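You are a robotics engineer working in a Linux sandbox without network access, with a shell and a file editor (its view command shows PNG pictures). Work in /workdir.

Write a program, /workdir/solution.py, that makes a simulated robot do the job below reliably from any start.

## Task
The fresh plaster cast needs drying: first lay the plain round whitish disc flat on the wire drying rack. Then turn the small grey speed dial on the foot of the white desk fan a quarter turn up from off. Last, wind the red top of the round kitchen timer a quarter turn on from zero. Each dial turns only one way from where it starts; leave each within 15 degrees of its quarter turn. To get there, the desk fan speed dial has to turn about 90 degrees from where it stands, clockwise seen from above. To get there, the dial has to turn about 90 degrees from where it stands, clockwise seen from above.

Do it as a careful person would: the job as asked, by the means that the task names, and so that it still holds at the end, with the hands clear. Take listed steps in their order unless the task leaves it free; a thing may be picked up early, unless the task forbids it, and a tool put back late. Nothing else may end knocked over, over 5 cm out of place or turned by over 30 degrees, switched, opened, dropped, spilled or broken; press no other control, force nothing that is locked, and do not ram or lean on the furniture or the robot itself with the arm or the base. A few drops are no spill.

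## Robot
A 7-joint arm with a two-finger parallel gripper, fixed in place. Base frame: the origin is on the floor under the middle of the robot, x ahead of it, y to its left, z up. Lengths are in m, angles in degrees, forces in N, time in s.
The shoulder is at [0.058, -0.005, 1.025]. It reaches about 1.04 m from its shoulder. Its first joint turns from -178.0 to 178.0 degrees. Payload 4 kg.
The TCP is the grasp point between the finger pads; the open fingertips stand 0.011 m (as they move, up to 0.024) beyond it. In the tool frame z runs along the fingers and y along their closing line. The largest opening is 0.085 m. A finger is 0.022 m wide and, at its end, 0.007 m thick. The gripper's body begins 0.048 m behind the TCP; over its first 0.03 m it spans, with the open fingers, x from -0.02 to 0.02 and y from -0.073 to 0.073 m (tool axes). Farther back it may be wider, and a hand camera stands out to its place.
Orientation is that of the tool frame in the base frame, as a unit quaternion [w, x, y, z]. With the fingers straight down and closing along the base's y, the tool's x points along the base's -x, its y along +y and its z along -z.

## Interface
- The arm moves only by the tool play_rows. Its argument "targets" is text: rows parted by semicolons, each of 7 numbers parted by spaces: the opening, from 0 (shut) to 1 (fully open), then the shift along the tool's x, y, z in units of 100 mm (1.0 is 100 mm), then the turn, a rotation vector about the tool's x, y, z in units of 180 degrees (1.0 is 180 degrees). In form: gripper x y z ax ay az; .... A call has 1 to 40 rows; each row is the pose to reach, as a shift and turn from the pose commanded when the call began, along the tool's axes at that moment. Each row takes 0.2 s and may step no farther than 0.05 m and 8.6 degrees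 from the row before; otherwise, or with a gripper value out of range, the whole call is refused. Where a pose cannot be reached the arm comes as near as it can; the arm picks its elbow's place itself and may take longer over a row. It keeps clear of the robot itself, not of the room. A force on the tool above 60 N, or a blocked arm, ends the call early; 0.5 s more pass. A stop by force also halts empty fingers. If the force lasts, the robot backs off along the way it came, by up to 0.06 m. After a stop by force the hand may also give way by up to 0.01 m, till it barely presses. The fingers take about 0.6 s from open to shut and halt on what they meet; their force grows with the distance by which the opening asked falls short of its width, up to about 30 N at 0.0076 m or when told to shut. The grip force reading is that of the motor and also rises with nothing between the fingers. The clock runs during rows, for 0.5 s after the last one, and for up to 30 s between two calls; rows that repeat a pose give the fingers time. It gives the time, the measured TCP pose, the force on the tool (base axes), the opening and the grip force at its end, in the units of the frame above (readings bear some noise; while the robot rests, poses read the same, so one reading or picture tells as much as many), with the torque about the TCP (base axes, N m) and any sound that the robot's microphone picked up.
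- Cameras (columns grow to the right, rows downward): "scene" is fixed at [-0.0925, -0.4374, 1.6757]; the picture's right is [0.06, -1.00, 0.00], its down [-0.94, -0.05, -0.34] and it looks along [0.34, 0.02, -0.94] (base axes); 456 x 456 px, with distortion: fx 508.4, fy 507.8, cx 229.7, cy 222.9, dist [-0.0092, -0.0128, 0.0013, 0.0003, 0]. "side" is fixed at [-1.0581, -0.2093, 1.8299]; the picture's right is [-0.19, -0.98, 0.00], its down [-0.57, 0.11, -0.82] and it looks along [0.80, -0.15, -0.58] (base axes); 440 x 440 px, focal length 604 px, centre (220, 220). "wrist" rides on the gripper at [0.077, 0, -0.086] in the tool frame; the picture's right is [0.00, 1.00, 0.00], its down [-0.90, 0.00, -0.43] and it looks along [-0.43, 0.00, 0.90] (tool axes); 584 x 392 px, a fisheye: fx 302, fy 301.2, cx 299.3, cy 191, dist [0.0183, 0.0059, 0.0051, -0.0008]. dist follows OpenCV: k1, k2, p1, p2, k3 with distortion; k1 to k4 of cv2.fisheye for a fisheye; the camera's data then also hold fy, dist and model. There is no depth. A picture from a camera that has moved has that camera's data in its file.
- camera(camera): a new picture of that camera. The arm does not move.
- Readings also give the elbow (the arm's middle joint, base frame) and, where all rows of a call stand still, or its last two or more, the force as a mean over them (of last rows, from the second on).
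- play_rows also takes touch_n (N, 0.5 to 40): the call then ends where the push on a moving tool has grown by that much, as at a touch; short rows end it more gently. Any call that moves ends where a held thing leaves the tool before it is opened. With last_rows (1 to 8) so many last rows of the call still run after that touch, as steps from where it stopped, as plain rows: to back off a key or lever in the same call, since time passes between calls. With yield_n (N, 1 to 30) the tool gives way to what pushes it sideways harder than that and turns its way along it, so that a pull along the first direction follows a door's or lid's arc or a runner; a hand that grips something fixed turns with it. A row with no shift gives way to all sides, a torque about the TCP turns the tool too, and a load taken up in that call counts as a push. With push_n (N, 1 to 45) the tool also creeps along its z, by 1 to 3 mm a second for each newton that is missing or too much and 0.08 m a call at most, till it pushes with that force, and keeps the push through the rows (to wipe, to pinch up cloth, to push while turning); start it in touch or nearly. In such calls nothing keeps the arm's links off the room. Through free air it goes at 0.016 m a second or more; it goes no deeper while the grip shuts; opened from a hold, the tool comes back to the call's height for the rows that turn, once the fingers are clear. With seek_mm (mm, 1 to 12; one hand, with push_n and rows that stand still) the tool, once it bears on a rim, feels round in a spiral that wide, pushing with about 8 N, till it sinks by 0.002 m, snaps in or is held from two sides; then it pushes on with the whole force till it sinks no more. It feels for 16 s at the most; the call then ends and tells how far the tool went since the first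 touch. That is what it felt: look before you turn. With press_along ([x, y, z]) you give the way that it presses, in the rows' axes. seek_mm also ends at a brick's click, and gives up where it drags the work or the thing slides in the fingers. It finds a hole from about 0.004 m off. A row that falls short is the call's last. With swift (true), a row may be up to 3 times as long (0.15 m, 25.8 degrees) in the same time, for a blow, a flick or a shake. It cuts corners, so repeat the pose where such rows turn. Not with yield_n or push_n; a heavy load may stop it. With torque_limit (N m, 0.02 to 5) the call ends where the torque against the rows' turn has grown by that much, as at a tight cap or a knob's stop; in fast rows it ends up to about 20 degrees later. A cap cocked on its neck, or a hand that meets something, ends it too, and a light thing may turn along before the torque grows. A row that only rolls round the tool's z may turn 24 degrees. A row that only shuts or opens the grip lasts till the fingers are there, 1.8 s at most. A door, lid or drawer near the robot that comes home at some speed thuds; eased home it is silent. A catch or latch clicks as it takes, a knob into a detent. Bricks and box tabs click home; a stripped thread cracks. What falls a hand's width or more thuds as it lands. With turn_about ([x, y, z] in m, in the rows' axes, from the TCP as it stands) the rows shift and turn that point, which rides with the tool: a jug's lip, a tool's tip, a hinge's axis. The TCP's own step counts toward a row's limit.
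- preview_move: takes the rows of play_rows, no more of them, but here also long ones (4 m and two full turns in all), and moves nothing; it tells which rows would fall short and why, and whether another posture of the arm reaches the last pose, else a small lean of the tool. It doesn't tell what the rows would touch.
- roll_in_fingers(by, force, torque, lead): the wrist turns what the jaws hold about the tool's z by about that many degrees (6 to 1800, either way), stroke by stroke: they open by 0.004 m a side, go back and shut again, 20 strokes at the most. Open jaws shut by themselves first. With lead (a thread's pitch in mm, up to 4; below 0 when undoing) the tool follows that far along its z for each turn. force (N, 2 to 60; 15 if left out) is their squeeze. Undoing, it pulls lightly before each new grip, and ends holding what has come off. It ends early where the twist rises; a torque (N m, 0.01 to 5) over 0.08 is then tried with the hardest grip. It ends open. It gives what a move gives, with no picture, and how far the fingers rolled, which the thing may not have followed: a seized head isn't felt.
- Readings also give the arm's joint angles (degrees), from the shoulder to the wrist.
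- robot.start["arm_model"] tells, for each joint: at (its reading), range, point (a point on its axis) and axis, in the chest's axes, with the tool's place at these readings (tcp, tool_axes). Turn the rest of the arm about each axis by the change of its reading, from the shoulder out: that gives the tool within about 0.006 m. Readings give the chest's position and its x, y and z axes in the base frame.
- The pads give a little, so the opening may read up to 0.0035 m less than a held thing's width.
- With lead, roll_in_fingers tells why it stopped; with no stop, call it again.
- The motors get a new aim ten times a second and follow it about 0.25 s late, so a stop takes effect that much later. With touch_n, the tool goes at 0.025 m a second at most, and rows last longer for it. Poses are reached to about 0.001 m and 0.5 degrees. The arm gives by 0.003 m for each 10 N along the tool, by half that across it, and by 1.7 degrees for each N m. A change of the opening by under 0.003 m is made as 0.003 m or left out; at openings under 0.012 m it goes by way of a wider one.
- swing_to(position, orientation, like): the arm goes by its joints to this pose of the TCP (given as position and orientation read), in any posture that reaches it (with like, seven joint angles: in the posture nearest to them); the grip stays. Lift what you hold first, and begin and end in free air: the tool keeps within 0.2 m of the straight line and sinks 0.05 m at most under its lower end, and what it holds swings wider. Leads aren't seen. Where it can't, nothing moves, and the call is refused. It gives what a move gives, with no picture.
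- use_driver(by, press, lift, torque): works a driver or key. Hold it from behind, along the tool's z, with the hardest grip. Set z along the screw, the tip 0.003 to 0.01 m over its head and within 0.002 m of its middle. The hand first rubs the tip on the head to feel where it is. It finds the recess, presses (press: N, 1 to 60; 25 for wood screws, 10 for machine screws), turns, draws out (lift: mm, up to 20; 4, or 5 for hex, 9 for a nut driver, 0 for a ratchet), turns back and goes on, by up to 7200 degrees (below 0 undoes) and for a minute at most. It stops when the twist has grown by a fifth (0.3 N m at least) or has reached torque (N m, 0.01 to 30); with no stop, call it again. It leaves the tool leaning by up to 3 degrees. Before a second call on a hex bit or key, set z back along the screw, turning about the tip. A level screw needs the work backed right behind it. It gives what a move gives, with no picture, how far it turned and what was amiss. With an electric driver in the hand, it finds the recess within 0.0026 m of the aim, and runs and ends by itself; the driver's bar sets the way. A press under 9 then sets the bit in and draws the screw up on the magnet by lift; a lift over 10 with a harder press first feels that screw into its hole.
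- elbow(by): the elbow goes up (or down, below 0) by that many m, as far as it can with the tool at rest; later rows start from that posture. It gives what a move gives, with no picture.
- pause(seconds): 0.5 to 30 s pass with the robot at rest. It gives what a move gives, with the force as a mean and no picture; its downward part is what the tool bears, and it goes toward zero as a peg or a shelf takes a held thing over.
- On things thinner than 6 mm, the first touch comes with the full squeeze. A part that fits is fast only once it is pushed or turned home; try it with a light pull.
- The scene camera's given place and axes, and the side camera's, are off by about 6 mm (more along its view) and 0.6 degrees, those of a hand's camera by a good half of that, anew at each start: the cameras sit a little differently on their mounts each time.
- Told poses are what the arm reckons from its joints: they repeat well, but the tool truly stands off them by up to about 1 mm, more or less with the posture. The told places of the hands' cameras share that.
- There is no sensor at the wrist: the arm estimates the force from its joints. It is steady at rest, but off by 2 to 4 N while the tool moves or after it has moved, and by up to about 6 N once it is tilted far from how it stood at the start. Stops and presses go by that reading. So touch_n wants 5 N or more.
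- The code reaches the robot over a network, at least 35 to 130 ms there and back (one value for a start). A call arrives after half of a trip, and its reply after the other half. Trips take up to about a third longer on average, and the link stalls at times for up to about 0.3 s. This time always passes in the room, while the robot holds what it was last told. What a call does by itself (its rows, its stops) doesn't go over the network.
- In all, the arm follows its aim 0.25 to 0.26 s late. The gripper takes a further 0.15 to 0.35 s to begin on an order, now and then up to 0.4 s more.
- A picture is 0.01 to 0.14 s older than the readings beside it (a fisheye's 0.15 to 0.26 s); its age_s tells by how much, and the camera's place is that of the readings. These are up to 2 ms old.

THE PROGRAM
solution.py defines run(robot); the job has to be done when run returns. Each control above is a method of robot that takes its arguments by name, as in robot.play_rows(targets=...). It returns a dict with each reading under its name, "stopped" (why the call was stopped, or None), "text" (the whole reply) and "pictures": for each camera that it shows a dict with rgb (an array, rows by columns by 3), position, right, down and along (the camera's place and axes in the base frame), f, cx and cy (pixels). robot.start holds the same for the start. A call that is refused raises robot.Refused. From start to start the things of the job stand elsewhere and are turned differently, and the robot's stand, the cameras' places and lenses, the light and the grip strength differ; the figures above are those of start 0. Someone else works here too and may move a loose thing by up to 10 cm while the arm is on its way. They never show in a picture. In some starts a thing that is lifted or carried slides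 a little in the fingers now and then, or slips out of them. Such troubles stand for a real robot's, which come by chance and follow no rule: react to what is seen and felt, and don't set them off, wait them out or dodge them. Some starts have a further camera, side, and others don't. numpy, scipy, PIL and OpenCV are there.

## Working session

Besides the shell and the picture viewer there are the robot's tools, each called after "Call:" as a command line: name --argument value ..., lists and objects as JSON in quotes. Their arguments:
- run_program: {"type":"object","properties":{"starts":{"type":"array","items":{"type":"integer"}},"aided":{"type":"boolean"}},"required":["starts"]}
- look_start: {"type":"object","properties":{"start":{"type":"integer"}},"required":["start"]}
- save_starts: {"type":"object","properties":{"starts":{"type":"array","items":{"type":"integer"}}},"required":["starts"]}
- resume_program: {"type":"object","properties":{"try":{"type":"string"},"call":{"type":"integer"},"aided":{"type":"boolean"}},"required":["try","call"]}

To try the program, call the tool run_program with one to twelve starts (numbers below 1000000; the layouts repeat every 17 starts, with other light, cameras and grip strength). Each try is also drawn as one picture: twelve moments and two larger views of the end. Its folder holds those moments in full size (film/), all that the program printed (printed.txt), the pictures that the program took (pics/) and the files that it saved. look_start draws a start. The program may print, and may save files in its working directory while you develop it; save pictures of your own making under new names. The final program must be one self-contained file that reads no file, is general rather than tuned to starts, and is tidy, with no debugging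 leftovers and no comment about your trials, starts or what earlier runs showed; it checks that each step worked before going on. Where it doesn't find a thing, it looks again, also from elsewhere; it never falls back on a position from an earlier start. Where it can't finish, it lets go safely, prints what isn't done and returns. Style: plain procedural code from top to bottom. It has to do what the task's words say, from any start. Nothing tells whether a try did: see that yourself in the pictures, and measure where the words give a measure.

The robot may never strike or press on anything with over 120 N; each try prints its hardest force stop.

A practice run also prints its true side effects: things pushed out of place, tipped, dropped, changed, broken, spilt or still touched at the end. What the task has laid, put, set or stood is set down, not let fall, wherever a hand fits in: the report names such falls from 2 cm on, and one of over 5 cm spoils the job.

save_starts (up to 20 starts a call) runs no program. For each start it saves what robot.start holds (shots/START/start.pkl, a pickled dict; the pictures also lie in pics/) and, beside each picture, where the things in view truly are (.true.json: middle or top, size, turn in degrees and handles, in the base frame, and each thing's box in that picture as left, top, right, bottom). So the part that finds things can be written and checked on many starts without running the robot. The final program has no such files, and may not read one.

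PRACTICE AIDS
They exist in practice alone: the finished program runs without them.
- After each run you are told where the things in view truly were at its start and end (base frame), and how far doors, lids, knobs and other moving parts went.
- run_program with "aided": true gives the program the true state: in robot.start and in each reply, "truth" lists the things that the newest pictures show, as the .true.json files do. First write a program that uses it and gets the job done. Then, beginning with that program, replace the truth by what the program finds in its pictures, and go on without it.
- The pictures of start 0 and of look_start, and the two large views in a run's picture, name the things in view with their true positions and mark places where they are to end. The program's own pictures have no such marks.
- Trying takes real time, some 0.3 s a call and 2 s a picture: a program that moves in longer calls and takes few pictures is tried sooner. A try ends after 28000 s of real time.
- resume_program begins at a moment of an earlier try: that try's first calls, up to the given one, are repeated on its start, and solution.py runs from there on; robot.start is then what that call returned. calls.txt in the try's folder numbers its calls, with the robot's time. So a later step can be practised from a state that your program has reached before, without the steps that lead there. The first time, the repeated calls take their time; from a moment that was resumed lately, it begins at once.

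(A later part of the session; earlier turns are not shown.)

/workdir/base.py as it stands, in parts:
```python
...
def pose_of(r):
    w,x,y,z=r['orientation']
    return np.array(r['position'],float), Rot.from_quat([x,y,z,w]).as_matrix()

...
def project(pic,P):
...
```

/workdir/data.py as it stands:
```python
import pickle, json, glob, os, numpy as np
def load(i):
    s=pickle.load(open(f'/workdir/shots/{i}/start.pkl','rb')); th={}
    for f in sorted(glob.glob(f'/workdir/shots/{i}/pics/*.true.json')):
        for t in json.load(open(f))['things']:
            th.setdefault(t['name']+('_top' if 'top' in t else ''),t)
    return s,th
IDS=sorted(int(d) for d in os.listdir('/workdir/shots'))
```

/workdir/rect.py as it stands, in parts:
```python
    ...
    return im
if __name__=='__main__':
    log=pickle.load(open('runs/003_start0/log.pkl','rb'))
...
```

```bash
cd /workdir; python3 - <<'E'
from data import *
from base import *
np.set_printoptions(precision=3,suppress=True,linewidth=200)
for i in IDS[17:]:
    s,th=load(i); k=np.array(th['desk fan speed dial']['centre']); y=th['drying rack_top']['yaw']
    R=Rot.from_euler('z',y,degrees=True).as_matrix(); f=lambda p:np.round(R.T@(np.array(p)-k*[1,1,0]),2)
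    J=np.array(s['joint angles'])
    s0,t0=load(i%17)
    for n in('fresh round cast','dial','desk fan speed dial'):
        if t0[n]['centre']!=th[n]['centre']: print(i,n,t0[n]['centre'],th[n]['centre'])
    if abs(J[2])>45: print('   odd',i,J,f(s['position']))
A=[load(i)[0] for i in IDS]
print({str(list(s['pictures'])) for s in A}, {s['pictures']['wrist']['rgb'].shape for s in A},{s['pictures']['scene']['rgb'].shape for s in A})
print(np.max([s['position'] for s in A],axis=0),np.min([s['position'] for s in A],axis=0))
W=[]
for s in A:
    w=s['pictures']['wrist']; p,R=pose_of(s)
    W.append([w['f'],w['cx'],w['cy'],*(R.T@(w['position']-p)),*(R.T@w['along']),s['gripper_width']])
W=np.array(W); print(W.min(0),W.max(0),sep='\n')
print(np.min([s['pictures']['scene']['position'][2] for s in A]))
E
```

```text
   odd 23 [  53.7   33.5   96.    84.   -33.7   98.2 -142. ] [0.13 0.21 1.1 ]
52 fresh round cast [0.631, -0.397, 0.748] [0.631, -0.398, 0.748]
   odd 65 [120.3 -21.5  74.9  89.5  20.9  96.1 135.9] [-0.17  0.2   1.14]
66 fresh round cast [0.576, -0.433, 0.748] [0.575, -0.433, 0.748]
69 fresh round cast [0.631, -0.397, 0.748] [0.631, -0.398, 0.748]
   odd 74 [-45.2  37.6 -92.2  86.3  37.7  94.2 135.6] [0.15 0.24 1.08]
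83 fresh round cast [0.576, -0.433, 0.748] [0.575, -0.433, 0.748]
   odd 88 [  13.2   17.    49.2   92.9  -13.2   76.1 -142.2] [-0.    0.17  1.04]
91 fresh round cast [0.679, -0.374, 0.748] [0.68, -0.374, 0.748]
   odd 99 [128.7 -39.9  83.9  89.7  39.8  94.1 136.8] [-0.15  0.07  1.07]
{"['scene', 'wrist', 'side']"} {(392, 584, 3)} {(456, 456, 3)}
[0.521 0.273 1.145] [-0.179 -0.456  1.036]
[302.    299.3   191.      0.075  -0.002  -0.086  -0.433  -0.003   0.901   0.085]
[302.    299.3   191.      0.078   0.002  -0.084  -0.427   0.004   0.904   0.085]
1.3312
```

```bash
cd /workdir; python3 - <<'E'
import pickle
from data import *
from base import *
np.set_printoptions(precision=2,suppress=True,linewidth=200)
log=pickle.load(open('runs/004_start0/log.pkl','rb'))
last=None
for e in log[:75]:
    if e[0]=='move': last=e[1][-1]; continue
    n,c,r,s=e
    if c!='wrist': continue
    w=r['pictures'][c]; 
    def rel(p,R):
        C=R.T@np.c_[w['right'],w['down'],w['along']]
        N=np.array([[0,1,0],[-.9026,0,-.4305],[-.4305,0,.9026]]).T
        return np.r_[R.T@(w['position']-p)*1000,np.degrees(Rot.from_matrix(C@N.T).as_rotvec())]
    print(n,rel(*pose_of(s)),rel(*last))
E
```

```text
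survey [ 75.4   -0.43 -85.3    0.05   0.01  -0.06] [ 74.9   -0.9  -86.4   -0.06   0.01  -0.06]
predisc [ 75.74  -0.43 -85.2    0.03   0.12   0.02] [ 74.73  -1.2  -86.59  -0.13  -0.05  -0.3 ]
around [ 75.46  -0.71 -85.85   0.01   0.09  -0.04] [ 75.57  -1.5  -86.29  -0.13  -0.08  -0.25]
held [ 75.61  -0.7  -85.68   0.02   0.09  -0.04] [ 75.59  -1.5  -86.61  -0.12  -0.08  -0.26]
lifted [ 75.7   -0.7  -85.82  -0.01   0.02  -0.05] [ 76.1   -1.1  -86.23  -0.15  -0.04  -0.26]
carried [ 75.83  -0.58 -85.63  -0.05   0.14   0.08] [ 75.62  -1.5  -86.1   -0.1   -0.04  -0.26]
laid [ 75.75  -0.63 -85.4   -0.01   0.01   0.  ] [ 74.76   0.56 -85.46   0.13   0.13   0.22]
predial [ 76.52  -1.09 -85.07   0.09  -0.05   0.03] [ 76.33  -1.43 -85.98   0.19   0.18   0.18]
atdial [ 76.41  -1.03 -85.54  -0.04  -0.    -0.07] [ 76.32  -0.15 -84.71   0.28   0.12   0.23]
dialheld [ 76.32  -0.98 -85.14  -0.04   0.05  -0.05] [ 76.28  -0.65 -85.54   0.28   0.17   0.25]
turned [ 76.33  -0.77 -85.3    0.03   0.04  -0.03] [ 76.06  -0.99 -85.45   0.14   0.17   0.13]
turned [ 76.66  -0.82 -85.19  -0.1   -0.02  -0.04] [ 76.2   -1.08 -85.31   0.03   0.16   0.04]
turned [ 76.21  -0.88 -85.02  -0.13   0.06  -0.08] [ 75.96  -0.77 -85.05   0.07   0.14   0.08]
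released [ 76.14  -0.67 -84.94   0.01   0.06  -0.02] [ 75.82  -0.86 -85.04   0.07   0.13   0.07]
atdial [ 76.68  -0.91 -85.25  -0.04  -0.05  -0.02] [ 76.67  -0.25 -85.97   0.45   0.38   0.24]
dialheld [ 76.42  -1.16 -85.23  -0.08   0.08  -0.07] [ 76.64  -1.5  -85.92   0.19   0.36  -0.11]
turned [ 76.25  -0.88 -85.24  -0.08  -0.04  -0.06] [ 76.34  -0.64 -85.9    0.37   0.38   0.1 ]
turned [ 76.13  -0.66 -85.18   0.01   0.06  -0.04] [ 76.18  -0.13 -85.88   0.44   0.36   0.16]
turned [ 76.11  -0.26 -84.9    0.08   0.03   0.08] [ 76.32  -0.31 -85.59   0.35   0.31   0.08]
released [ 76.1   -0.36 -84.9    0.07   0.03   0.06] [ 76.24  -0.41 -85.65   0.34   0.31   0.06]
atdial [ 76.92  -1.22 -85.42  -0.12   0.01  -0.04] [ 76.89  -0.92 -85.76   0.3    0.16   0.22]
dialheld [ 76.62  -1.21 -85.4   -0.1    0.02  -0.04] [ 76.8   -0.88 -85.96   0.32   0.17   0.22]
turned [ 76.91  -1.08 -85.13  -0.01  -0.07  -0.02] [ 76.85  -1.02 -85.57   0.2    0.18   0.1 ]
turned [ 76.5   -0.54 -85.02   0.02   0.    -0.02] [ 76.53  -0.85 -85.37   0.15   0.19   0.06]
turned [ 76.29  -0.49 -85.12   0.01   0.07  -0.02] [ 76.47  -0.31 -85.31   0.22   0.15   0.13]
released [ 76.37  -0.39 -85.05   0.01   0.07  -0.03] [ 76.47  -0.31 -85.31   0.22   0.15   0.12]
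after [ 76.24  -0.64 -85.28   0.05   0.11   0.03] [ 75.48  -0.88 -85.5    0.26   0.36   0.14]
pretimer [ 77.31  -1.1  -85.71  -0.06  -0.02  -0.03] [ 75.79  -1.36 -86.8   -0.33   0.2    0.15]
attimer [ 77.51  -1.29 -85.51  -0.05   0.01  -0.09] [ 75.73  -0.46 -86.7   -0.31   0.23   0.25]
timerheld [ 77.36  -1.22 -85.6   -0.03   0.09  -0.11] [ 75.85  -0.54 -86.9   -0.2    0.24   0.23]
tturned [ 77.08  -1.08 -85.67   0.08  -0.03  -0.03] [ 76.05  -0.12 -87.4    0.13   0.29   0.24]
```

```bash
cd /workdir; python3 - <<'E'
from data import *
from base import *
ims=[]
for i in (0,5,13):
    s,_=load(i); w=dict(s['pictures']['wrist'])
    w.update(position=[.077,0,-.086],right=[0,1,0],down=[-.9026,0,-.4305],along=[-.4305,0,.9026])
    k=5; row=[]
    im=cv2.resize((255*(cv2.cvtColor(w['rgb'],cv2.COLOR_RGB2BGR)/255.)**0.6).astype(np.uint8),None,fx=k,fy=k,interpolation=cv2.INTER_CUBIC)
    for sg in(-1,1):
        for x in(-.011,.011):
            for y in (.0426,.0496):
                for z in(.011,-.0265):
                    u=(project(w,[x,sg*y,z])+.5)*k; cv2.circle(im,tuple(u.astype(int)),3,(0,255,0),-1)
    ims.append(np.vstack([im[230*k:360*k,110*k:230*k],im[230*k:360*k,380*k:500*k]]))
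cv2.imwrite('view/a.png',np.hstack(ims))
E
```

```text
(no output)
```

View /workdir/view/a.png

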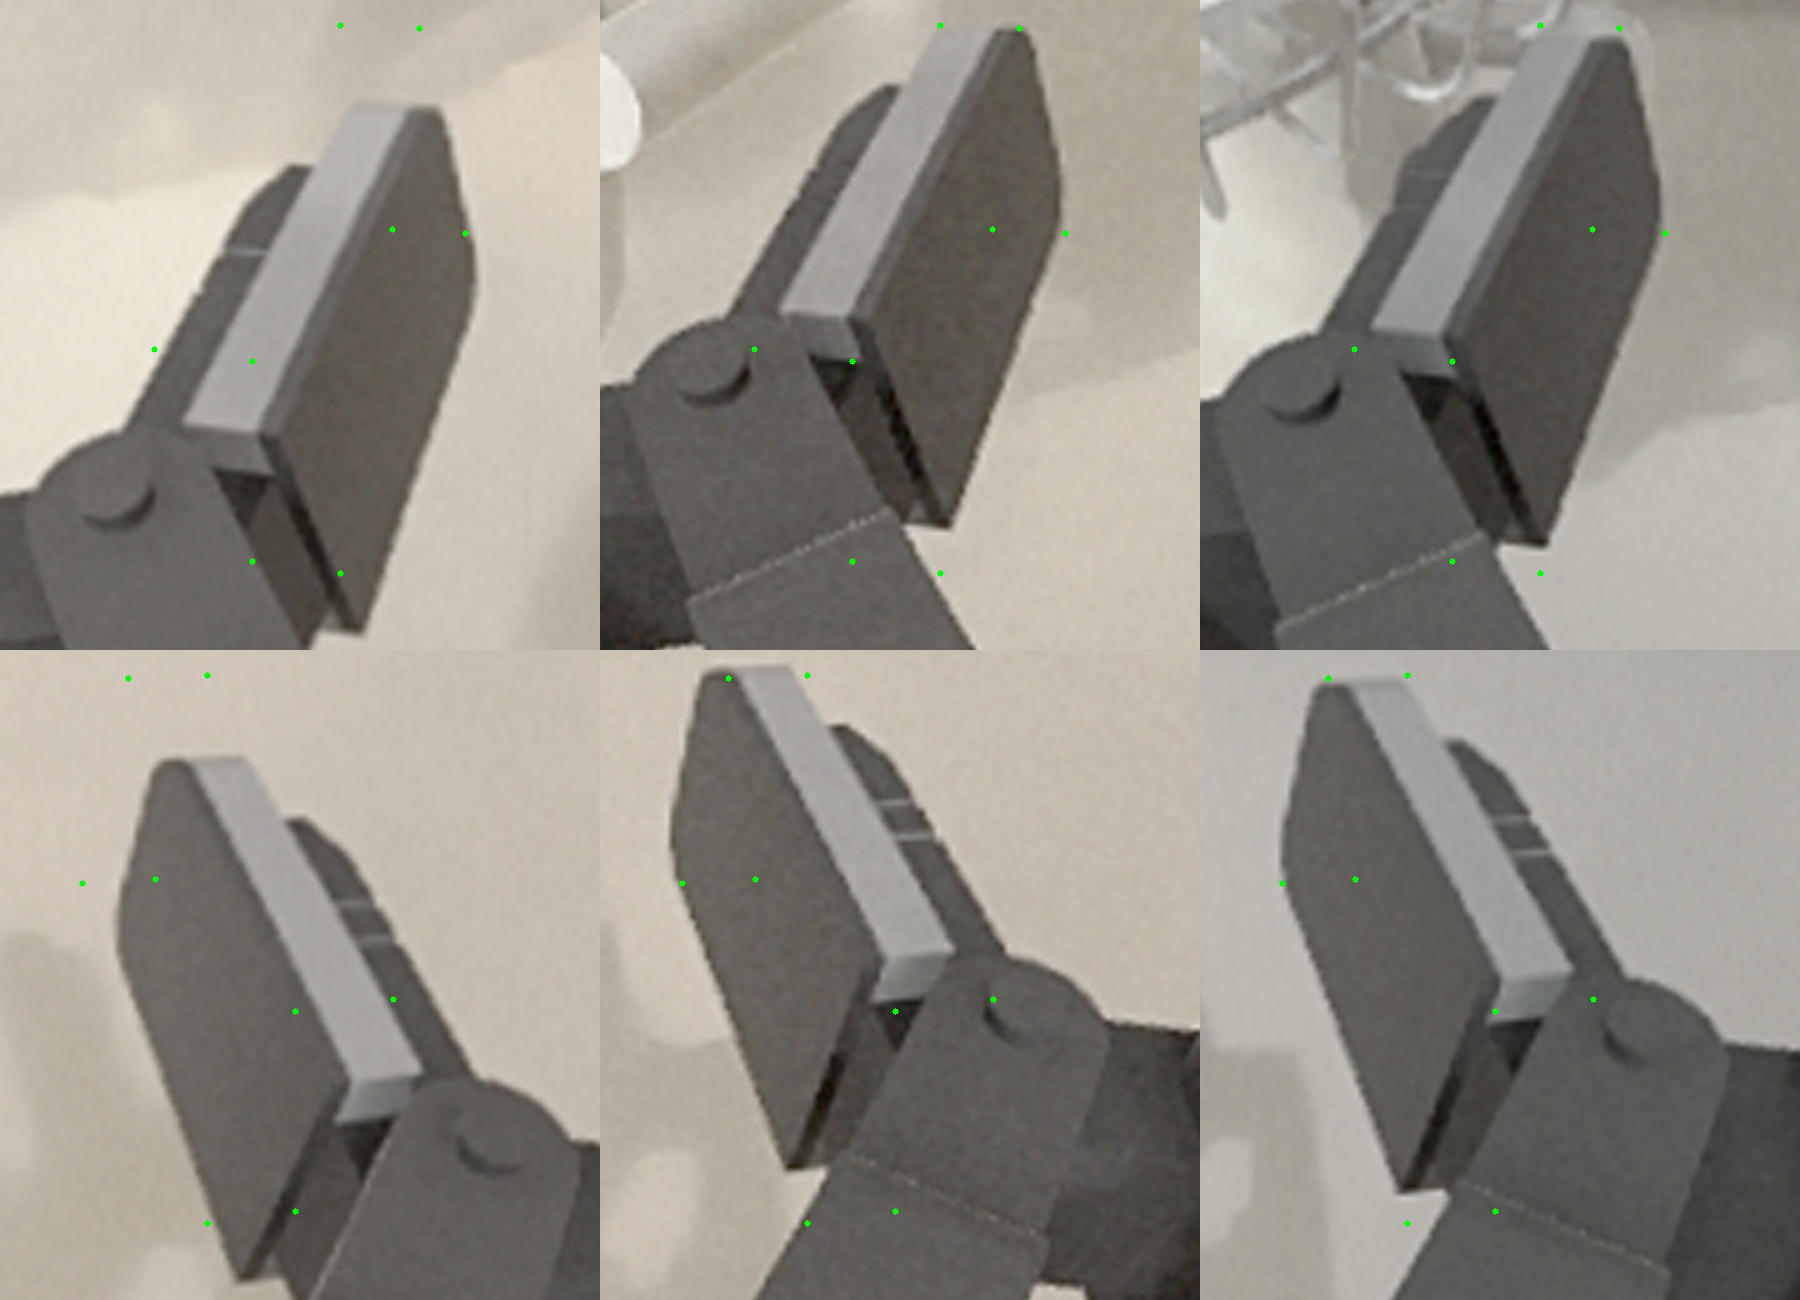

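```bash
cd /workdir; cat > fing.py <<'E'
from data import *
from base import *
from scipy.optimize import least_squares
from scipy.ndimage import map_coordinates
N=np.array([[0,1,0],[-.9026,0,-.4305],[-.4305,0,.9026]]).T
def cam(w,m):
    C=Rot.from_rotvec(np.radians(m[3:])).as_matrix()@N
    return dict(w,position=np.array([.077,0,-.086])+np.array(m[:3])/1000,right=C[:,0],down=C[:,1],along=C[:,2])
# a, b, shift to the brighter side, n
def edges(g):
    yi,ys,yo,zt,zb,xf,xn=g[:7]
    return [((-xf,yi,7),(-xf,yi,-23),(0,-1,0),16),((7,yi,zt),(-7,yi,zt),(0,-1,0),10),((xn,ys,8),(xn,ys,-22),(0,1,0),14),((xn,yo,-2),(xn,yo,-22),(0,-1,0),10),
     ((xn,43.5,zt+g[7]),(xn,48,zt+g[7]),(0,0,1),6),((xn,45.3,zb),(xn,48.5,zb),(0,0,1),4)]
def model(g):
    P=[];T=[];B=[];I=[]
    for s in(-1,1):
        for j,(a,b,br,n) in enumerate(edges(g)):
            f=np.array([1,s,1])/1000
            P+=list(np.linspace(a,b,n)*f); T+=[(np.array(b)-a)*f*.01]*n; B+=[np.array(br)*f]*n; I+=[j]*n
    return map(np.array,(P,T,B,I))
def normals(c,P,T,B):
    uv=project(c,P); t=project(c,P+T)-uv; n=t[:,::-1]*[1,-1]; n/=np.linalg.norm(n,axis=1,keepdims=True)
    return uv,n*np.sign(((project(c,P+B)-uv)*n).sum(1))[:,None]
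def samp(im,uv): return map_coordinates(im,[uv[...,1],uv[...,0]],order=1,mode='nearest')
def measure(im,uv,n,reach):
    t=np.arange(-reach-1,reach+1.01,.25); pr=samp(im,uv[:,None]+t[None,:,None]*n[:,None])
    g=pr[:,8:]-pr[:,:-8]; t=t[4:-4]
    k=(g*np.exp(-.5*(t/reach)**2)).argmax(1); pk=g[np.arange(len(g)),k]
    w=np.clip(g-.5*pk[:,None],0,None)*(np.abs(t[None]-t[k][:,None])<=1.5)
    return uv+n*((w*t).sum(1)/(w.sum(1)+1e-9))[:,None],pk
def fit(w,g):
    im=cv2.GaussianBlur(w['rgb'].astype(np.float32).mean(2),(0,0),.6); L=np.log(cv2.GaussianBlur(im,(0,0),1)+10)
    P,T,B,I=model(g); uv,n=normals(cam(w,np.zeros(6)),P,T,B)
    r=np.arange(-9,9.1,1.); G=np.stack(np.meshgrid(r,r,r),-1).reshape(-1,3)
    U=project(cam(w,np.zeros(6)),P[None]-G[:,None]/1000)
    sc=np.clip(samp(L,U+1.5*n)-samp(L,U-1.5*n),-.3,.4).mean(1)
    m=np.r_[G[sc.argmax()],0,0,0]
    for reach in(4,2.5,2):
        uv,n=normals(cam(w,m),P,T,B); e,pk=measure(im,uv,n,reach); wt=np.clip(pk/20,0,1)
        f=lambda m:np.r_[wt*((project(cam(w,m),P)-e)*n).sum(1)/.4,m[:3]/4,m[3:]/.25]
        m=least_squares(f,m,loss='soft_l1').x
    return m,sc.max(),(e,n,wt),((project(cam(w,m),P)-e)*n).sum(1),I
if __name__=='__main__':
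    np.set_printoptions(precision=2,suppress=True,linewidth=200)
    g=np.array([42.6,44.3,49.8,11,-25.5,11,11,0])
    W=[load(i)[0]['pictures']['wrist'] for i in IDS]
    for it in range(3):
        out=[fit(w,g) for w in W]; M=np.array([o[0] for o in out]); r=np.array([o[3] for o in out]); I=out[0][4]
        print('g',g,'mean',M.mean(0),'sd',M.std(0),'res',[round(np.median(r[:,I==j]),2) for j in range(6)],'rms',np.median(np.abs(r)), 'score',np.sort([o[1] for o in out])[:5])
        M0=M-M.mean(0)
        def f(g):
            P,*_=model(g); return np.concatenate([o[2][2]*((project(cam(w,m),P)-o[2][0])*o[2][1]).sum(1) for w,m,o in zip(W,M,out)])
        g=least_squares(f,g,loss='soft_l1',f_scale=.4).x
    print(M[:20]); print(np.linalg.norm(M[:,:3],axis=1))
E
python3 fing.py
```

```text
g [ 42.6  44.3  49.8  11.  -25.5  11.   11.    0. ] mean [-0.71 -0.07  0.31 -0.07  0.18 -0.07] sd [2.36 1.79 3.93 0.21 0.4  0.28] res [np.float64(0.68), np.float64(-0.53), np.float64(-0.18), np.float64(-0.54), np.float64(1.77), np.float64(0.01)] rms 0.5267863783250941 score [0.29 0.29 0.3  0.31 0.31]
g [ 42.66  44.34  49.52  11.71 -25.57  10.52  11.06  -2.04] mean [-0.93 -0.11  0.15 -0.11  0.36 -0.06] sd [2.34 1.76 3.9  0.18 0.28 0.21] res [np.float64(0.05), np.float64(-0.15), np.float64(-0.06), np.float64(0.03), np.float64(0.58), np.float64(-0.14)] rms 0.14121026687465651 score [0.31 0.31 0.31 0.32 0.32]
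g [ 42.74  44.31  49.47  12.05 -25.59  10.65  11.14  -2.93] mean [-0.69 -0.08  0.36 -0.11  0.19 -0.05] sd [2.36 1.76 3.9  0.19 0.23 0.2 ] res [np.float64(0.0), np.float64(0.02), np.float64(-0.01), np.float64(0.02), np.float64(0.13), np.float64(-0.15)] rms 0.1018989588563404 score [0.31 0.31 0.32 0.32 0.32]
[[ 3.2  -2.53  4.08  0.06  0.19 -0.33]
 [-2.62  1.55  0.65  0.37  0.79  0.4 ]
 [-4.93  3.33  3.08 -0.1   0.31 -0.21]
 [-1.63  4.51 -1.72 -0.13  0.23 -0.1 ]
 [-2.57 -1.54  7.56 -0.03  0.29 -0.22]
 [ 0.29  0.46 -3.66 -0.36  0.15  0.29]
 [-3.44 -3.83  8.29  0.07  0.03  0.01]
 [-3.23 -1.25  0.29  0.05  0.18 -0.37]
 [ 3.31  1.18  1.09 -0.02  0.15  0.17]
 [-0.58  0.57  2.53  0.05  0.09 -0.02]
 [-0.29 -0.38  1.77 -0.08 -0.03 -0.23]
 [-0.06  0.9  -2.74 -0.21  0.65 -0.34]
 [-1.15 -3.64  4.98  0.17  0.06  0.05]
 [ 0.07  0.21 -1.61 -0.16  0.15  0.17]
 [-0.33 -1.72  0.03  0.26  0.05 -0.38]
 [ 1.33 -0.87  0.9  -0.01  0.42  0.15]
 [-2.71  0.08 -4.63  0.15  0.31 -0.05]
 [-2.57  0.04  4.19 -0.32  0.41  0.06]
 [-1.54 -0.3  -1.68 -0.26  0.17 -0.1 ]
 [ 0.63 -1.46  8.19 -0.26  0.54 -0.18]]
[ 5.76  3.11  6.7   5.09  8.13  3.7   9.76  3.48  3.68  2.66  1.84  2.89  6.28  1.62  1.75  1.82  5.36  4.91  2.3   8.34  3.43  2.94  5.93  4.65  1.64  5.51  3.84  7.4   6.07  6.86  5.62  6.86  8.27
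  5.93  4.16 11.32  1.01  5.51  3.87  5.63  8.17  5.33  3.37  1.79  8.14  2.22  3.68  2.8   4.02  1.39  1.25  3.67  4.2   3.51  2.87  2.91  5.72  3.72  3.19  6.63  1.17  5.93  2.39  6.93  4.06  1.34
  2.96  5.95  3.24  2.71  4.86  5.03  6.4   5.72  1.62  2.26 11.39  3.84  3.01  4.53  4.66  5.18  1.47  2.17  5.04  2.69  3.03  4.22  8.28  7.9   5.57  3.58  1.33  2.15  2.94  2.55  5.87  5.21  5.61
  3.18]
```

```bash
cd /workdir; python3 - <<'E'
import re
s=open('fing.py').read()
s=s.replace("r=np.arange(-9,9.1,1.); G=np.stack(np.meshgrid(r,r,r),-1).reshape(-1,3)","r=np.arange(-7,7.1,1.); G=np.stack(np.meshgrid(r,r,np.arange(-15,15.1,1.5)),-1).reshape(-1,3)@N.T")
s=s.replace("m[:3]/4,m[3:]/.25]","m[:3]@N/[2,2,4.5],m[3:]/.3]").replace("/.4,m[:3]","/.3,m[:3]")
s=s.replace("g=np.array([42.6,44.3,49.8,11,-25.5,11,11,0])","g=np.array([42.74,44.31,49.47,12.05,-25.59,10.65,11.14,-3.3])").replace("range(3):","range(6):").replace("    print(M[:20]); print(np.linalg.norm(M[:,:3],axis=1))","    print((M[:,:3]@N).std(0))")
s=s.replace("[round(np.median(r[:,I==j]),2) for","[round(float(np.median(r[:,I==j])),2) for")
open('fing.py','w').write(s)
E
python3 fing.py
```

```text
g [ 42.74  44.31  49.47  12.05 -25.59  10.65  11.14  -3.3 ] mean [-0.47 -0.15  0.49 -0.12  0.01 -0.07] sd [2.37 1.77 3.89 0.2  0.24 0.22] res [-0.01, 0.11, 0.04, -0.0, -0.04, -0.1] rms 0.09636596543344007 score [0.3  0.31 0.31 0.33 0.33]
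g [ 42.79  44.27  49.45  12.03 -25.58  10.75  11.17  -3.28] mean [-0.41 -0.13  0.54 -0.12 -0.03 -0.06] sd [2.37 1.75 3.89 0.2  0.24 0.22] res [-0.0, 0.01, 0.0, 0.0, 0.02, -0.04] rms 0.08811932390645404 score [0.3  0.31 0.32 0.32 0.33]
g [ 42.8   44.27  49.45  12.04 -25.57  10.77  11.17  -3.3 ] mean [-0.39 -0.13  0.56 -0.12 -0.06 -0.06] sd [2.37 1.75 3.89 0.2  0.24 0.22] res [-0.0, 0.0, -0.0, -0.0, 0.01, -0.03] rms 0.08763154050551808 score [0.3  0.31 0.32 0.32 0.33]
g [ 42.8   44.27  49.45  12.04 -25.57  10.78  11.17  -3.32] mean [-0.37 -0.13  0.58 -0.12 -0.07 -0.06] sd [2.37 1.75 3.89 0.2  0.24 0.22] res [-0.0, 0.0, -0.0, -0.0, 0.01, -0.02] rms 0.08727478579498901 score [0.3  0.31 0.32 0.32 0.33]
g [ 42.8   44.27  49.45  12.04 -25.56  10.78  11.17  -3.32] mean [-0.36 -0.13  0.58 -0.12 -0.07 -0.06] sd [2.37 1.75 3.89 0.2  0.24 0.22] res [-0.0, 0.0, -0.0, -0.0, 0.01, -0.02] rms 0.08710590309111538 score [0.3  0.31 0.32 0.32 0.33]
g [ 42.8   44.27  49.45  12.05 -25.56  10.78  11.17  -3.33] mean [-0.36 -0.13  0.59 -0.12 -0.08 -0.06] sd [2.37 1.75 3.89 0.2  0.24 0.22] res [-0.0, 0.0, -0.0, -0.0, 0.01, -0.02] rms 0.08695220586611667 score [0.3  0.31 0.32 0.32 0.33]
[1.75 2.   4.09]
```

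```bash
mkdir -p /workdir/parts; cd /workdir/parts; cat > 1_head.py <<'E'
"""Lay the plaster cast on the drying rack, turn the fan's dial, wind the timer.

Lengths are in m and angles in degrees. A pose is [x, y, z, heading, lean]:
heading is the way the hand camera faces, lean tips the fingers toward it, and
the fingers always close along a level line.
"""
import cv2
import numpy as np
from scipy import ndimage
from scipy.optimize import least_squares
from scipy.spatial.transform import Rotation

# Sizes of the things. Outlines are (radius, height over the foot) pairs.
BENCH_Z = 0.74
CAST_R, CAST_H = 0.035, 0.016
CAST_OUTLINE = [(0.034, 0.0), (0.035, 0.001), (0.035, 0.014), (0.0335, 0.016)]
RACK_HALF, RACK_H = np.array([0.07, 0.088]), 0.031
KNOB_R, KNOB_H, KNOB_TOP = 0.014, 0.044, 0.05
KNOB_OUTLINE = [(0.011, 0.038), (0.0135, 0.04), (0.014, 0.044), (0.0135, 0.048), (0.011, 0.05)]
FOOT_R, FOOT_H, FOOT_BEHIND = 0.105, 0.027, 0.062
HUB_H, CAGE_R = 0.266, 0.131
TIMER_R, TIMER_H, TIMER_SEAM = 0.031, 0.062, 0.036
TIMER_OUTLINE = [(0.0305, 0.048), (0.0305, 0.055), (0.02, 0.062)]

MAX_OPENING = 0.085
UP = np.array([0.0, 0.0, 1.0])


class GiveUp(Exception):
    """A step can't be finished."""


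# ---------------------------------------------------------------- geometry

def wrap(angle):
    return (angle + 180.0) % 360.0 - 180.0


def level(angle):
    """Level unit vectors at these angles."""
    a = np.radians(angle)
    return np.stack([np.cos(a), np.sin(a), 0 * a], -1)


def bearing(vector):
    return np.degrees(np.arctan2(vector[..., 1], vector[..., 0]))


def turned(angle):
    """The frame that is turned about the vertical by this angle."""
    return np.stack([level(angle), level(angle + 90.0), UP], -1)


def hand_axes(heading, lean):
    ahead, a = level(heading), np.radians(lean)[..., None]
    return np.stack([-np.cos(a) * ahead - np.sin(a) * UP, level(heading + 90.0),
                     np.sin(a) * ahead - np.cos(a) * UP], -1)


def tip_reach(opening):
    """How far the fingertips stand beyond the TCP at this opening."""
    return np.sqrt(0.0572 ** 2 - (opening / 2 - 0.0059) ** 2) - 0.0329


def grid(*ranges):
    return np.stack(np.meshgrid(*ranges, indexing="ij"), -1).reshape(-1, len(ranges))


def shifted(pose, by):
    pose = np.array(pose, float)
    pose[..., :3] += by
    return pose


def backed_off(pose, distance):
    return shifted(pose, -distance * hand_axes(pose[..., 3], pose[..., 4])[..., 2])

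E
cat > 3_plan.py <<'E'

# ---------------------------------------------------------------- arm model and clearances

def arm_model(start):
    model, chest = start["arm_model"], np.array(start["chest axes"], float).T
    origin, axes = np.array(start["chest position"]), np.array(model["axis"]) @ chest.T
    return {"at": np.radians(model["at"]), "range": np.radians(model["range"]),
            "points": np.array(model["point"]) @ chest.T + origin,
            "axes": axes / np.linalg.norm(axes, axis=1, keepdims=True),
            "tcp": chest @ model["tcp"] + origin,
            "tool": Rotation.from_matrix(chest @ np.array(model["tool_axes"]).T).as_matrix()}


def forward(arm, joints):
    """TCP, tool axes, joint points and joint axes for rows of joint angles."""
    turn, shift = np.tile(np.eye(3), (len(joints), 1, 1)), np.zeros((len(joints), 3))
    points, axes = [], []
    for point, axis, change in zip(arm["points"], arm["axes"], (joints - arm["at"]).T):
        points.append(turn @ point + shift)
        axes.append(turn @ axis)
        turn = turn @ Rotation.from_rotvec(change[:, None] * axis).as_matrix()
        shift = points[-1] - turn @ point
    return turn @ arm["tcp"] + shift, turn @ arm["tool"], np.stack(points, 1), np.stack(axes, 1)


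def reach_for(arm, joints, poses, rounds):
    """Least joint motion toward the poses, which is how the arm follows rows."""
    goal = hand_axes(poses[:, 3], poses[:, 4])
    for _ in range(rounds):
        tcp, tool, points, axes = forward(arm, joints)
        error = np.c_[poses[:, :3] - tcp, 0.5 * np.cross(tool, goal, axis=1).sum(2)]
        moves = np.concatenate([np.cross(axes, tcp[:, None] - points), axes], 2)
        square = moves.transpose(0, 2, 1) @ moves + 2e-4 * np.eye(6)
        joints = joints + np.clip((moves @ np.linalg.solve(square, error[..., None]))[..., 0], -0.4, 0.4)
    return joints


def hand_balls(opening):
    """Balls (x, y, z, radius) in the tool frame that cover the hand; the first eight are the pads."""
    side, tip = opening / 2, tip_reach(opening)
    balls = [(x, s * (side + y), tip - z, r) for s in (-1, 1) for x in (-0.006, 0.006)
             for y, z, r in ((0.004, 0.006, 0.006), (0.008, 0.018, 0.008))]
    for s in (-1, 1):
        balls += [(0, s * (side + 0.007), tip - 0.034, 0.012), (0, s * (side + 0.02), tip - 0.054, 0.019),
                  (0, s * 0.058, -0.08, 0.021), (0, s * 0.02, -0.07, 0.024), (0.074, s * 0.03, -0.154, 0.02)]
        balls += [(-0.053, s * 0.017, z, 0.003) for z in (-0.088, -0.122)]
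        balls += [(x, s * 0.013, z, 0.003) for x, z in ((0.089, -0.082), (0.1, -0.105), (0.066, -0.093))]
    balls += [(0.083, 0, -0.099, 0.018), (-0.042, 0, -0.105, 0.014)]
    balls += [(0, 0, z, 0.042) for z in np.arange(-0.125, -0.28, -0.03)]
    return np.array(balls)


def link_balls(points):
    shoulder, elbow, wrist = points[:, 1], points[:, 3], points[:, 5]
    centres = [shoulder + (elbow - shoulder) * t for t in (0.4, 0.6, 0.8, 1.0)]
    centres += [elbow + (wrist - elbow) * t for t in (0.2, 0.4, 0.6, 0.8, 1.0)]
    return np.stack(centres, 1), np.array([0.06, 0.06, 0.06, 0.075, 0.06, 0.052, 0.052, 0.058, 0.064])


def outside(*excess):
    """Signed distance from a block, given how far a point exceeds each of its bounds."""
    excess = np.stack(excess)
    return np.linalg.norm(np.maximum(excess, 0), axis=0) + np.minimum(excess.max(0), 0)


def from_round_thing(points, foot, radius, height):
    d = points - foot
    return outside(np.hypot(d[..., 0], d[..., 1]) - radius, d[..., 2] - height)


def from_fan_head(job, points):
    """Distance from the fan's cage and motor, and from whatever the fan backs onto."""
    back, side, up = np.moveaxis((points - job["fan"]) @ turned(job["fan_yaw"]), -1, 0)
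    cage = outside(np.abs(back - 0.024) - 0.01, np.hypot(side, up - HUB_H) - CAGE_R + 0.042) - 0.042
    motor = outside(np.abs(back - 0.13) - 0.06, np.abs(side) - 0.07, up - HUB_H - 0.05)
    return np.minimum(np.minimum(cage, motor), 0.22 - back)


def from_low_things(job, points, skip):
    """Distance from the things that have been found on the bench."""
    foot = job["fan"] + FOOT_BEHIND * level(job["fan_yaw"])
    gaps = [np.full(points.shape[:-1], 1.0)]
    if "fan" not in skip:
        gaps += [from_round_thing(points, foot, FOOT_R, FOOT_H - 0.012),
                 from_round_thing(points, foot, FOOT_R - 0.015, FOOT_H),
                 from_round_thing(points, job["fan"], KNOB_R, KNOB_TOP)]
    for name, radius, height in (("cast", CAST_R, CAST_H), ("timer", TIMER_R, TIMER_H)):
        if name not in skip and job.get(name) is not None:
            gaps.append(from_round_thing(points, job[name], radius, height))
    if "rack" not in skip and job.get("rack") is not None:
        d = (points - job["rack"]) @ turned(job["rack_yaw"])
        gaps.append(outside(np.abs(d[..., 0]) - RACK_HALF[0] - 0.002, np.abs(d[..., 1]) - RACK_HALF[1] - 0.002,
                            d[..., 2] - RACK_H))
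    return np.min(gaps, 0)


def from_clutter(job, points):
    if job.get("clutter") is None:
        return np.full(points.shape[:-1], 1.0)
    corner, step, gaps = job["clutter"]
    return ndimage.map_coordinates(gaps, np.moveaxis((points - corner) / step, -1, 0), order=1, cval=1.0)


def crowding(job, joints, poses, balls, skip):
    """A cost that grows as the arm nears things or its joint limits, and the least gap to a known thing."""
    tcp, _, points, _ = forward(job["arm"], joints)
    links, link_radii = link_balls(points)
    hand = poses[:, None, :3] + balls[:, :3] @ hand_axes(poses[:, 3], poses[:, 4]).transpose(0, 2, 1)
    arm_gap = (from_fan_head(job, links) - link_radii).min(1)
    head_gap = (from_fan_head(job, hand) - balls[:, 3]).min(1)
    low = from_low_things(job, hand, ()) if not skip else np.c_[
        from_low_things(job, hand[:, :8], skip), from_low_things(job, hand[:, 8:], set(skip) & {"held"})]
    low_gap = (low - balls[:, 3]).min(1)
    clutter_gap = (from_clutter(job, hand) - balls[:, 3]).min(1)
    limits = job["arm"]["range"]
    slack = np.degrees(np.minimum(joints - limits[:, 0], limits[:, 1] - joints))
    slack[:, 3] = np.minimum(slack[:, 3], np.degrees(joints[:, 3]) - 15.0)
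    slack = slack.min(1) - 5000.0 * np.maximum(np.linalg.norm(tcp - poses[:, :3], axis=1) - 0.003, 0)
    cost = (6 * np.maximum(1 - arm_gap / 0.05, 0) ** 2 + 5 * np.maximum(1 - head_gap / 0.035, 0) ** 2
            + 4 * np.maximum(1 - low_gap / 0.016, 0) ** 2 + 2 * np.maximum(1 - clutter_gap / 0.02, 0) ** 2
            + 3 * np.maximum(1 - slack / 15.0, 0) ** 2)
    return cost, np.min([arm_gap, head_gap, low_gap, slack / 1000.0], 0)


def best_route(job, legs, extra=0.0, opening=None, skip=(), load=None):
    """Of many routes from the present pose, given leg by leg, the least crowded one that is free."""
    routes = np.stack(np.broadcast_arrays(job["pose"][None], *legs), 1)
    balls = hand_balls(job["opening"] if opening is None else opening)
    if load is not None:
        balls = np.vstack([balls, load])
    steps = np.diff(routes, axis=1)
    total = extra + np.linalg.norm(steps[..., :3], axis=2).sum(1) + np.abs(steps[..., 3:]).sum((1, 2)) / 400
    joints = np.tile(np.radians(job["reply"]["joint angles"]), (len(routes), 1))
    floor = min(crowding(job, joints[:1], routes[:1, 0], balls, skip)[1][0] - 0.001, 0.002)
    for leg in range(steps.shape[1]):
        count = int(np.ceil(np.abs(steps[:, leg] / [0.025, 0.025, 0.025, 15, 10]).max()))
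        worst = np.zeros(len(routes))
        for k in range(1, count + 1):
            poses = routes[:, leg] + steps[:, leg] * k / count
            joints = reach_for(job["arm"], joints, poses, 2)
            cost, gap = crowding(job, joints, poses, balls, skip)
            free = gap > floor
            if not free.any():
                return None
            routes, steps, joints = routes[free], steps[free], joints[free]
            total, worst = total[free], np.maximum(worst, cost)[free]
        total = total + worst
    return routes[total.argmin(), 1:]
E
cd ..; cat parts/1_head.py parts/3_plan.py > plan_t.py; python3 - <<'E'
from plan_t import *
from data import *
import time
np.set_printoptions(precision=3,suppress=True,linewidth=200)
print([tip_reach(w) for w in (0,.028,.061,.07,.085)], hand_axes(0.,0.))
s,th=load(13); arm=arm_model(s)
q=np.radians(s['joint angles'])[None]
print(forward(arm,q)[:2], s['position'])
q=reach_for(arm,q,np.array([[.3,-.3,1.1,10,5]]),5); print(forward(arm,q)[:2],hand_axes(10.,5.))
E
```

```text
[np.float64(0.023994903110911438), np.float64(0.023723581659940943), np.float64(0.018739907048715726), np.float64(0.016344593611887996), np.float64(0.011057706946563994)] [[-1.  0.  0.]
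 [-0.  1.  0.]
 [-0.  0. -1.]]
(array([[ 0.33 , -0.321,  1.09 ]]), array([[[-1.   , -0.   , -0.001],
        [-0.   ,  1.   , -0.003],
        [ 0.001, -0.003, -1.   ]]])) [0.3299, -0.3203, 1.0898]
(array([[ 0.3, -0.3,  1.1]]), array([[[-0.981, -0.174,  0.086],
        [-0.173,  0.985,  0.015],
        [-0.087, -0.   , -0.996]]])) [[-0.981 -0.174  0.086]
 [-0.173  0.985  0.015]
 [-0.087  0.    -0.996]]
```

```bash
cd /workdir; python3 - <<'E'
from plan_t import *
from data import *
np.set_printoptions(precision=2,suppress=True,linewidth=200)
res=[]
for i in IDS:
    s,th=load(i); arm=arm_model(s); q=np.radians(s['joint angles'])[None]
    job={'fan':np.array(th['desk fan speed dial']['centre'])*[1,1,0]+[0,0,.74],'fan_yaw':th['drying rack_top']['yaw']}
    sh=arm['points'][0]*[1,1,0]; p=np.array(s['position']); az=bearing(p-sh)
    p1=sh+0.28*level(az)+1.17*UP
    def gap(q):
        tcp,tool,pts,_=forward(arm,q); b=hand_balls(.085); l,r=link_balls(pts)
        return min((from_fan_head(job,tcp[:,None]+b[:,:3]@tool.transpose(0,2,1))-b[:,3]).min(),(from_fan_head(job,l)-r).min())
    g0=gap(q); g1=1
    for t in np.linspace(0,1,10)[1:]:
        q=reach_for(arm,q,np.r_[p+(p1-p)*t,0,0][None],3); g1=min(g1,gap(q))
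    az2=bearing(job['fan']-0.22*level(job['fan_yaw'])-sh)
    p2=sh+0.3*level(az2)+1.15*UP
    q2=reach_for(arm,np.radians([[az2,0,0,90,0,90,wrap(job['fan_yaw']-az2-180)]]),np.r_[p2,job['fan_yaw'],0][None],10)
    Q=q+(q2-q)*np.linspace(0,1,30)[:,None]
    tcp=forward(arm,Q)[0]; dev=np.linalg.norm(tcp-(p1+(p2-p1)*np.linspace(0,1,30)[:,None]),axis=1).max()
    res.append((i,g0,g1,gap(Q),dev,tcp[:,2].min()))
    if abs(s['joint angles'][2])>45 or i<3: print(i,np.array(res[-1][1:]),np.degrees(q[0]).round(),np.degrees(q2[0]).round())
res=np.array(res); print(res[:,1:].min(0),res[:,1:].max(0), res[res[:,1].argsort()[:5]])
E
```

```text
0 [0.02 0.03 0.11 0.03 1.15] [ -21.   -5.   15.   88.    1.   96. -143.] [-95.  -2.   0.  89.   0.  93. -85.]
1 [0.05 0.05 0.08 0.04 1.15] [109. -28.  60.  89.  24. 104. 133.] [-53.  -2.   0.  89.   0.  93. -82.]
2 [0.03 0.04 0.11 0.04 1.15] [ -13.   -5.   21.   89.    2.   96. -147.] [-94.  -2.   0.  89.   0.  93. -86.]
6 [0.06 0.07 0.14 0.03 1.15] [-111.  -17.  -66.   87.  -16.  100. -136.] [-53.  -2.   0.  89.   0.  93. -82.]
14 [0.02 0.04 0.18 0.01 1.15] [-36.  -5. -47.  87.  -4.  97. 168.] [ -11.   -2.    0.   89.    0.   93. -124.]
23 [0.03 0.04 0.08 0.07 1.11] [  81.   27.  125.   89.  -22.  105. -140.] [-53.  -2.   0.  89.   0.  93. -82.]
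65 [0.18 0.18 0.2  0.03 1.15] [110. -22.  61.  89.  20. 101. 133.] [ -11.   -2.    0.   89.    0.   93. -124.]
74 [0.01 0.02 0.07 0.07 1.11] [ -67.   29. -115.   87.   27.  105.  136.] [-53.  -2.   0.  89.  -0.  93. -82.]
88 [0.01 0.03 0.17 0.01 1.15] [  27.   -8.   43.   89.    5.   97. -164.] [-52.  -2.   0.  89.   0.  93. -82.]
99 [0.08 0.1  0.22 0.06 1.15] [107. -31.  58.  89.  27. 107. 136.] [ -11.   -2.    0.   89.    0.   93. -124.]
[-0.02  0.    0.07  0.    1.11] [0.43 0.43 0.24 0.07 1.15] [[98.   -0.02  0.    0.13  0.03  1.15]
 [22.    0.    0.02  0.11  0.04  1.15]
 [13.    0.    0.02  0.14  0.02  1.15]
 [74.    0.01  0.02  0.07  0.07  1.11]
 [67.    0.01  0.02  0.11  0.04  1.15]]
```

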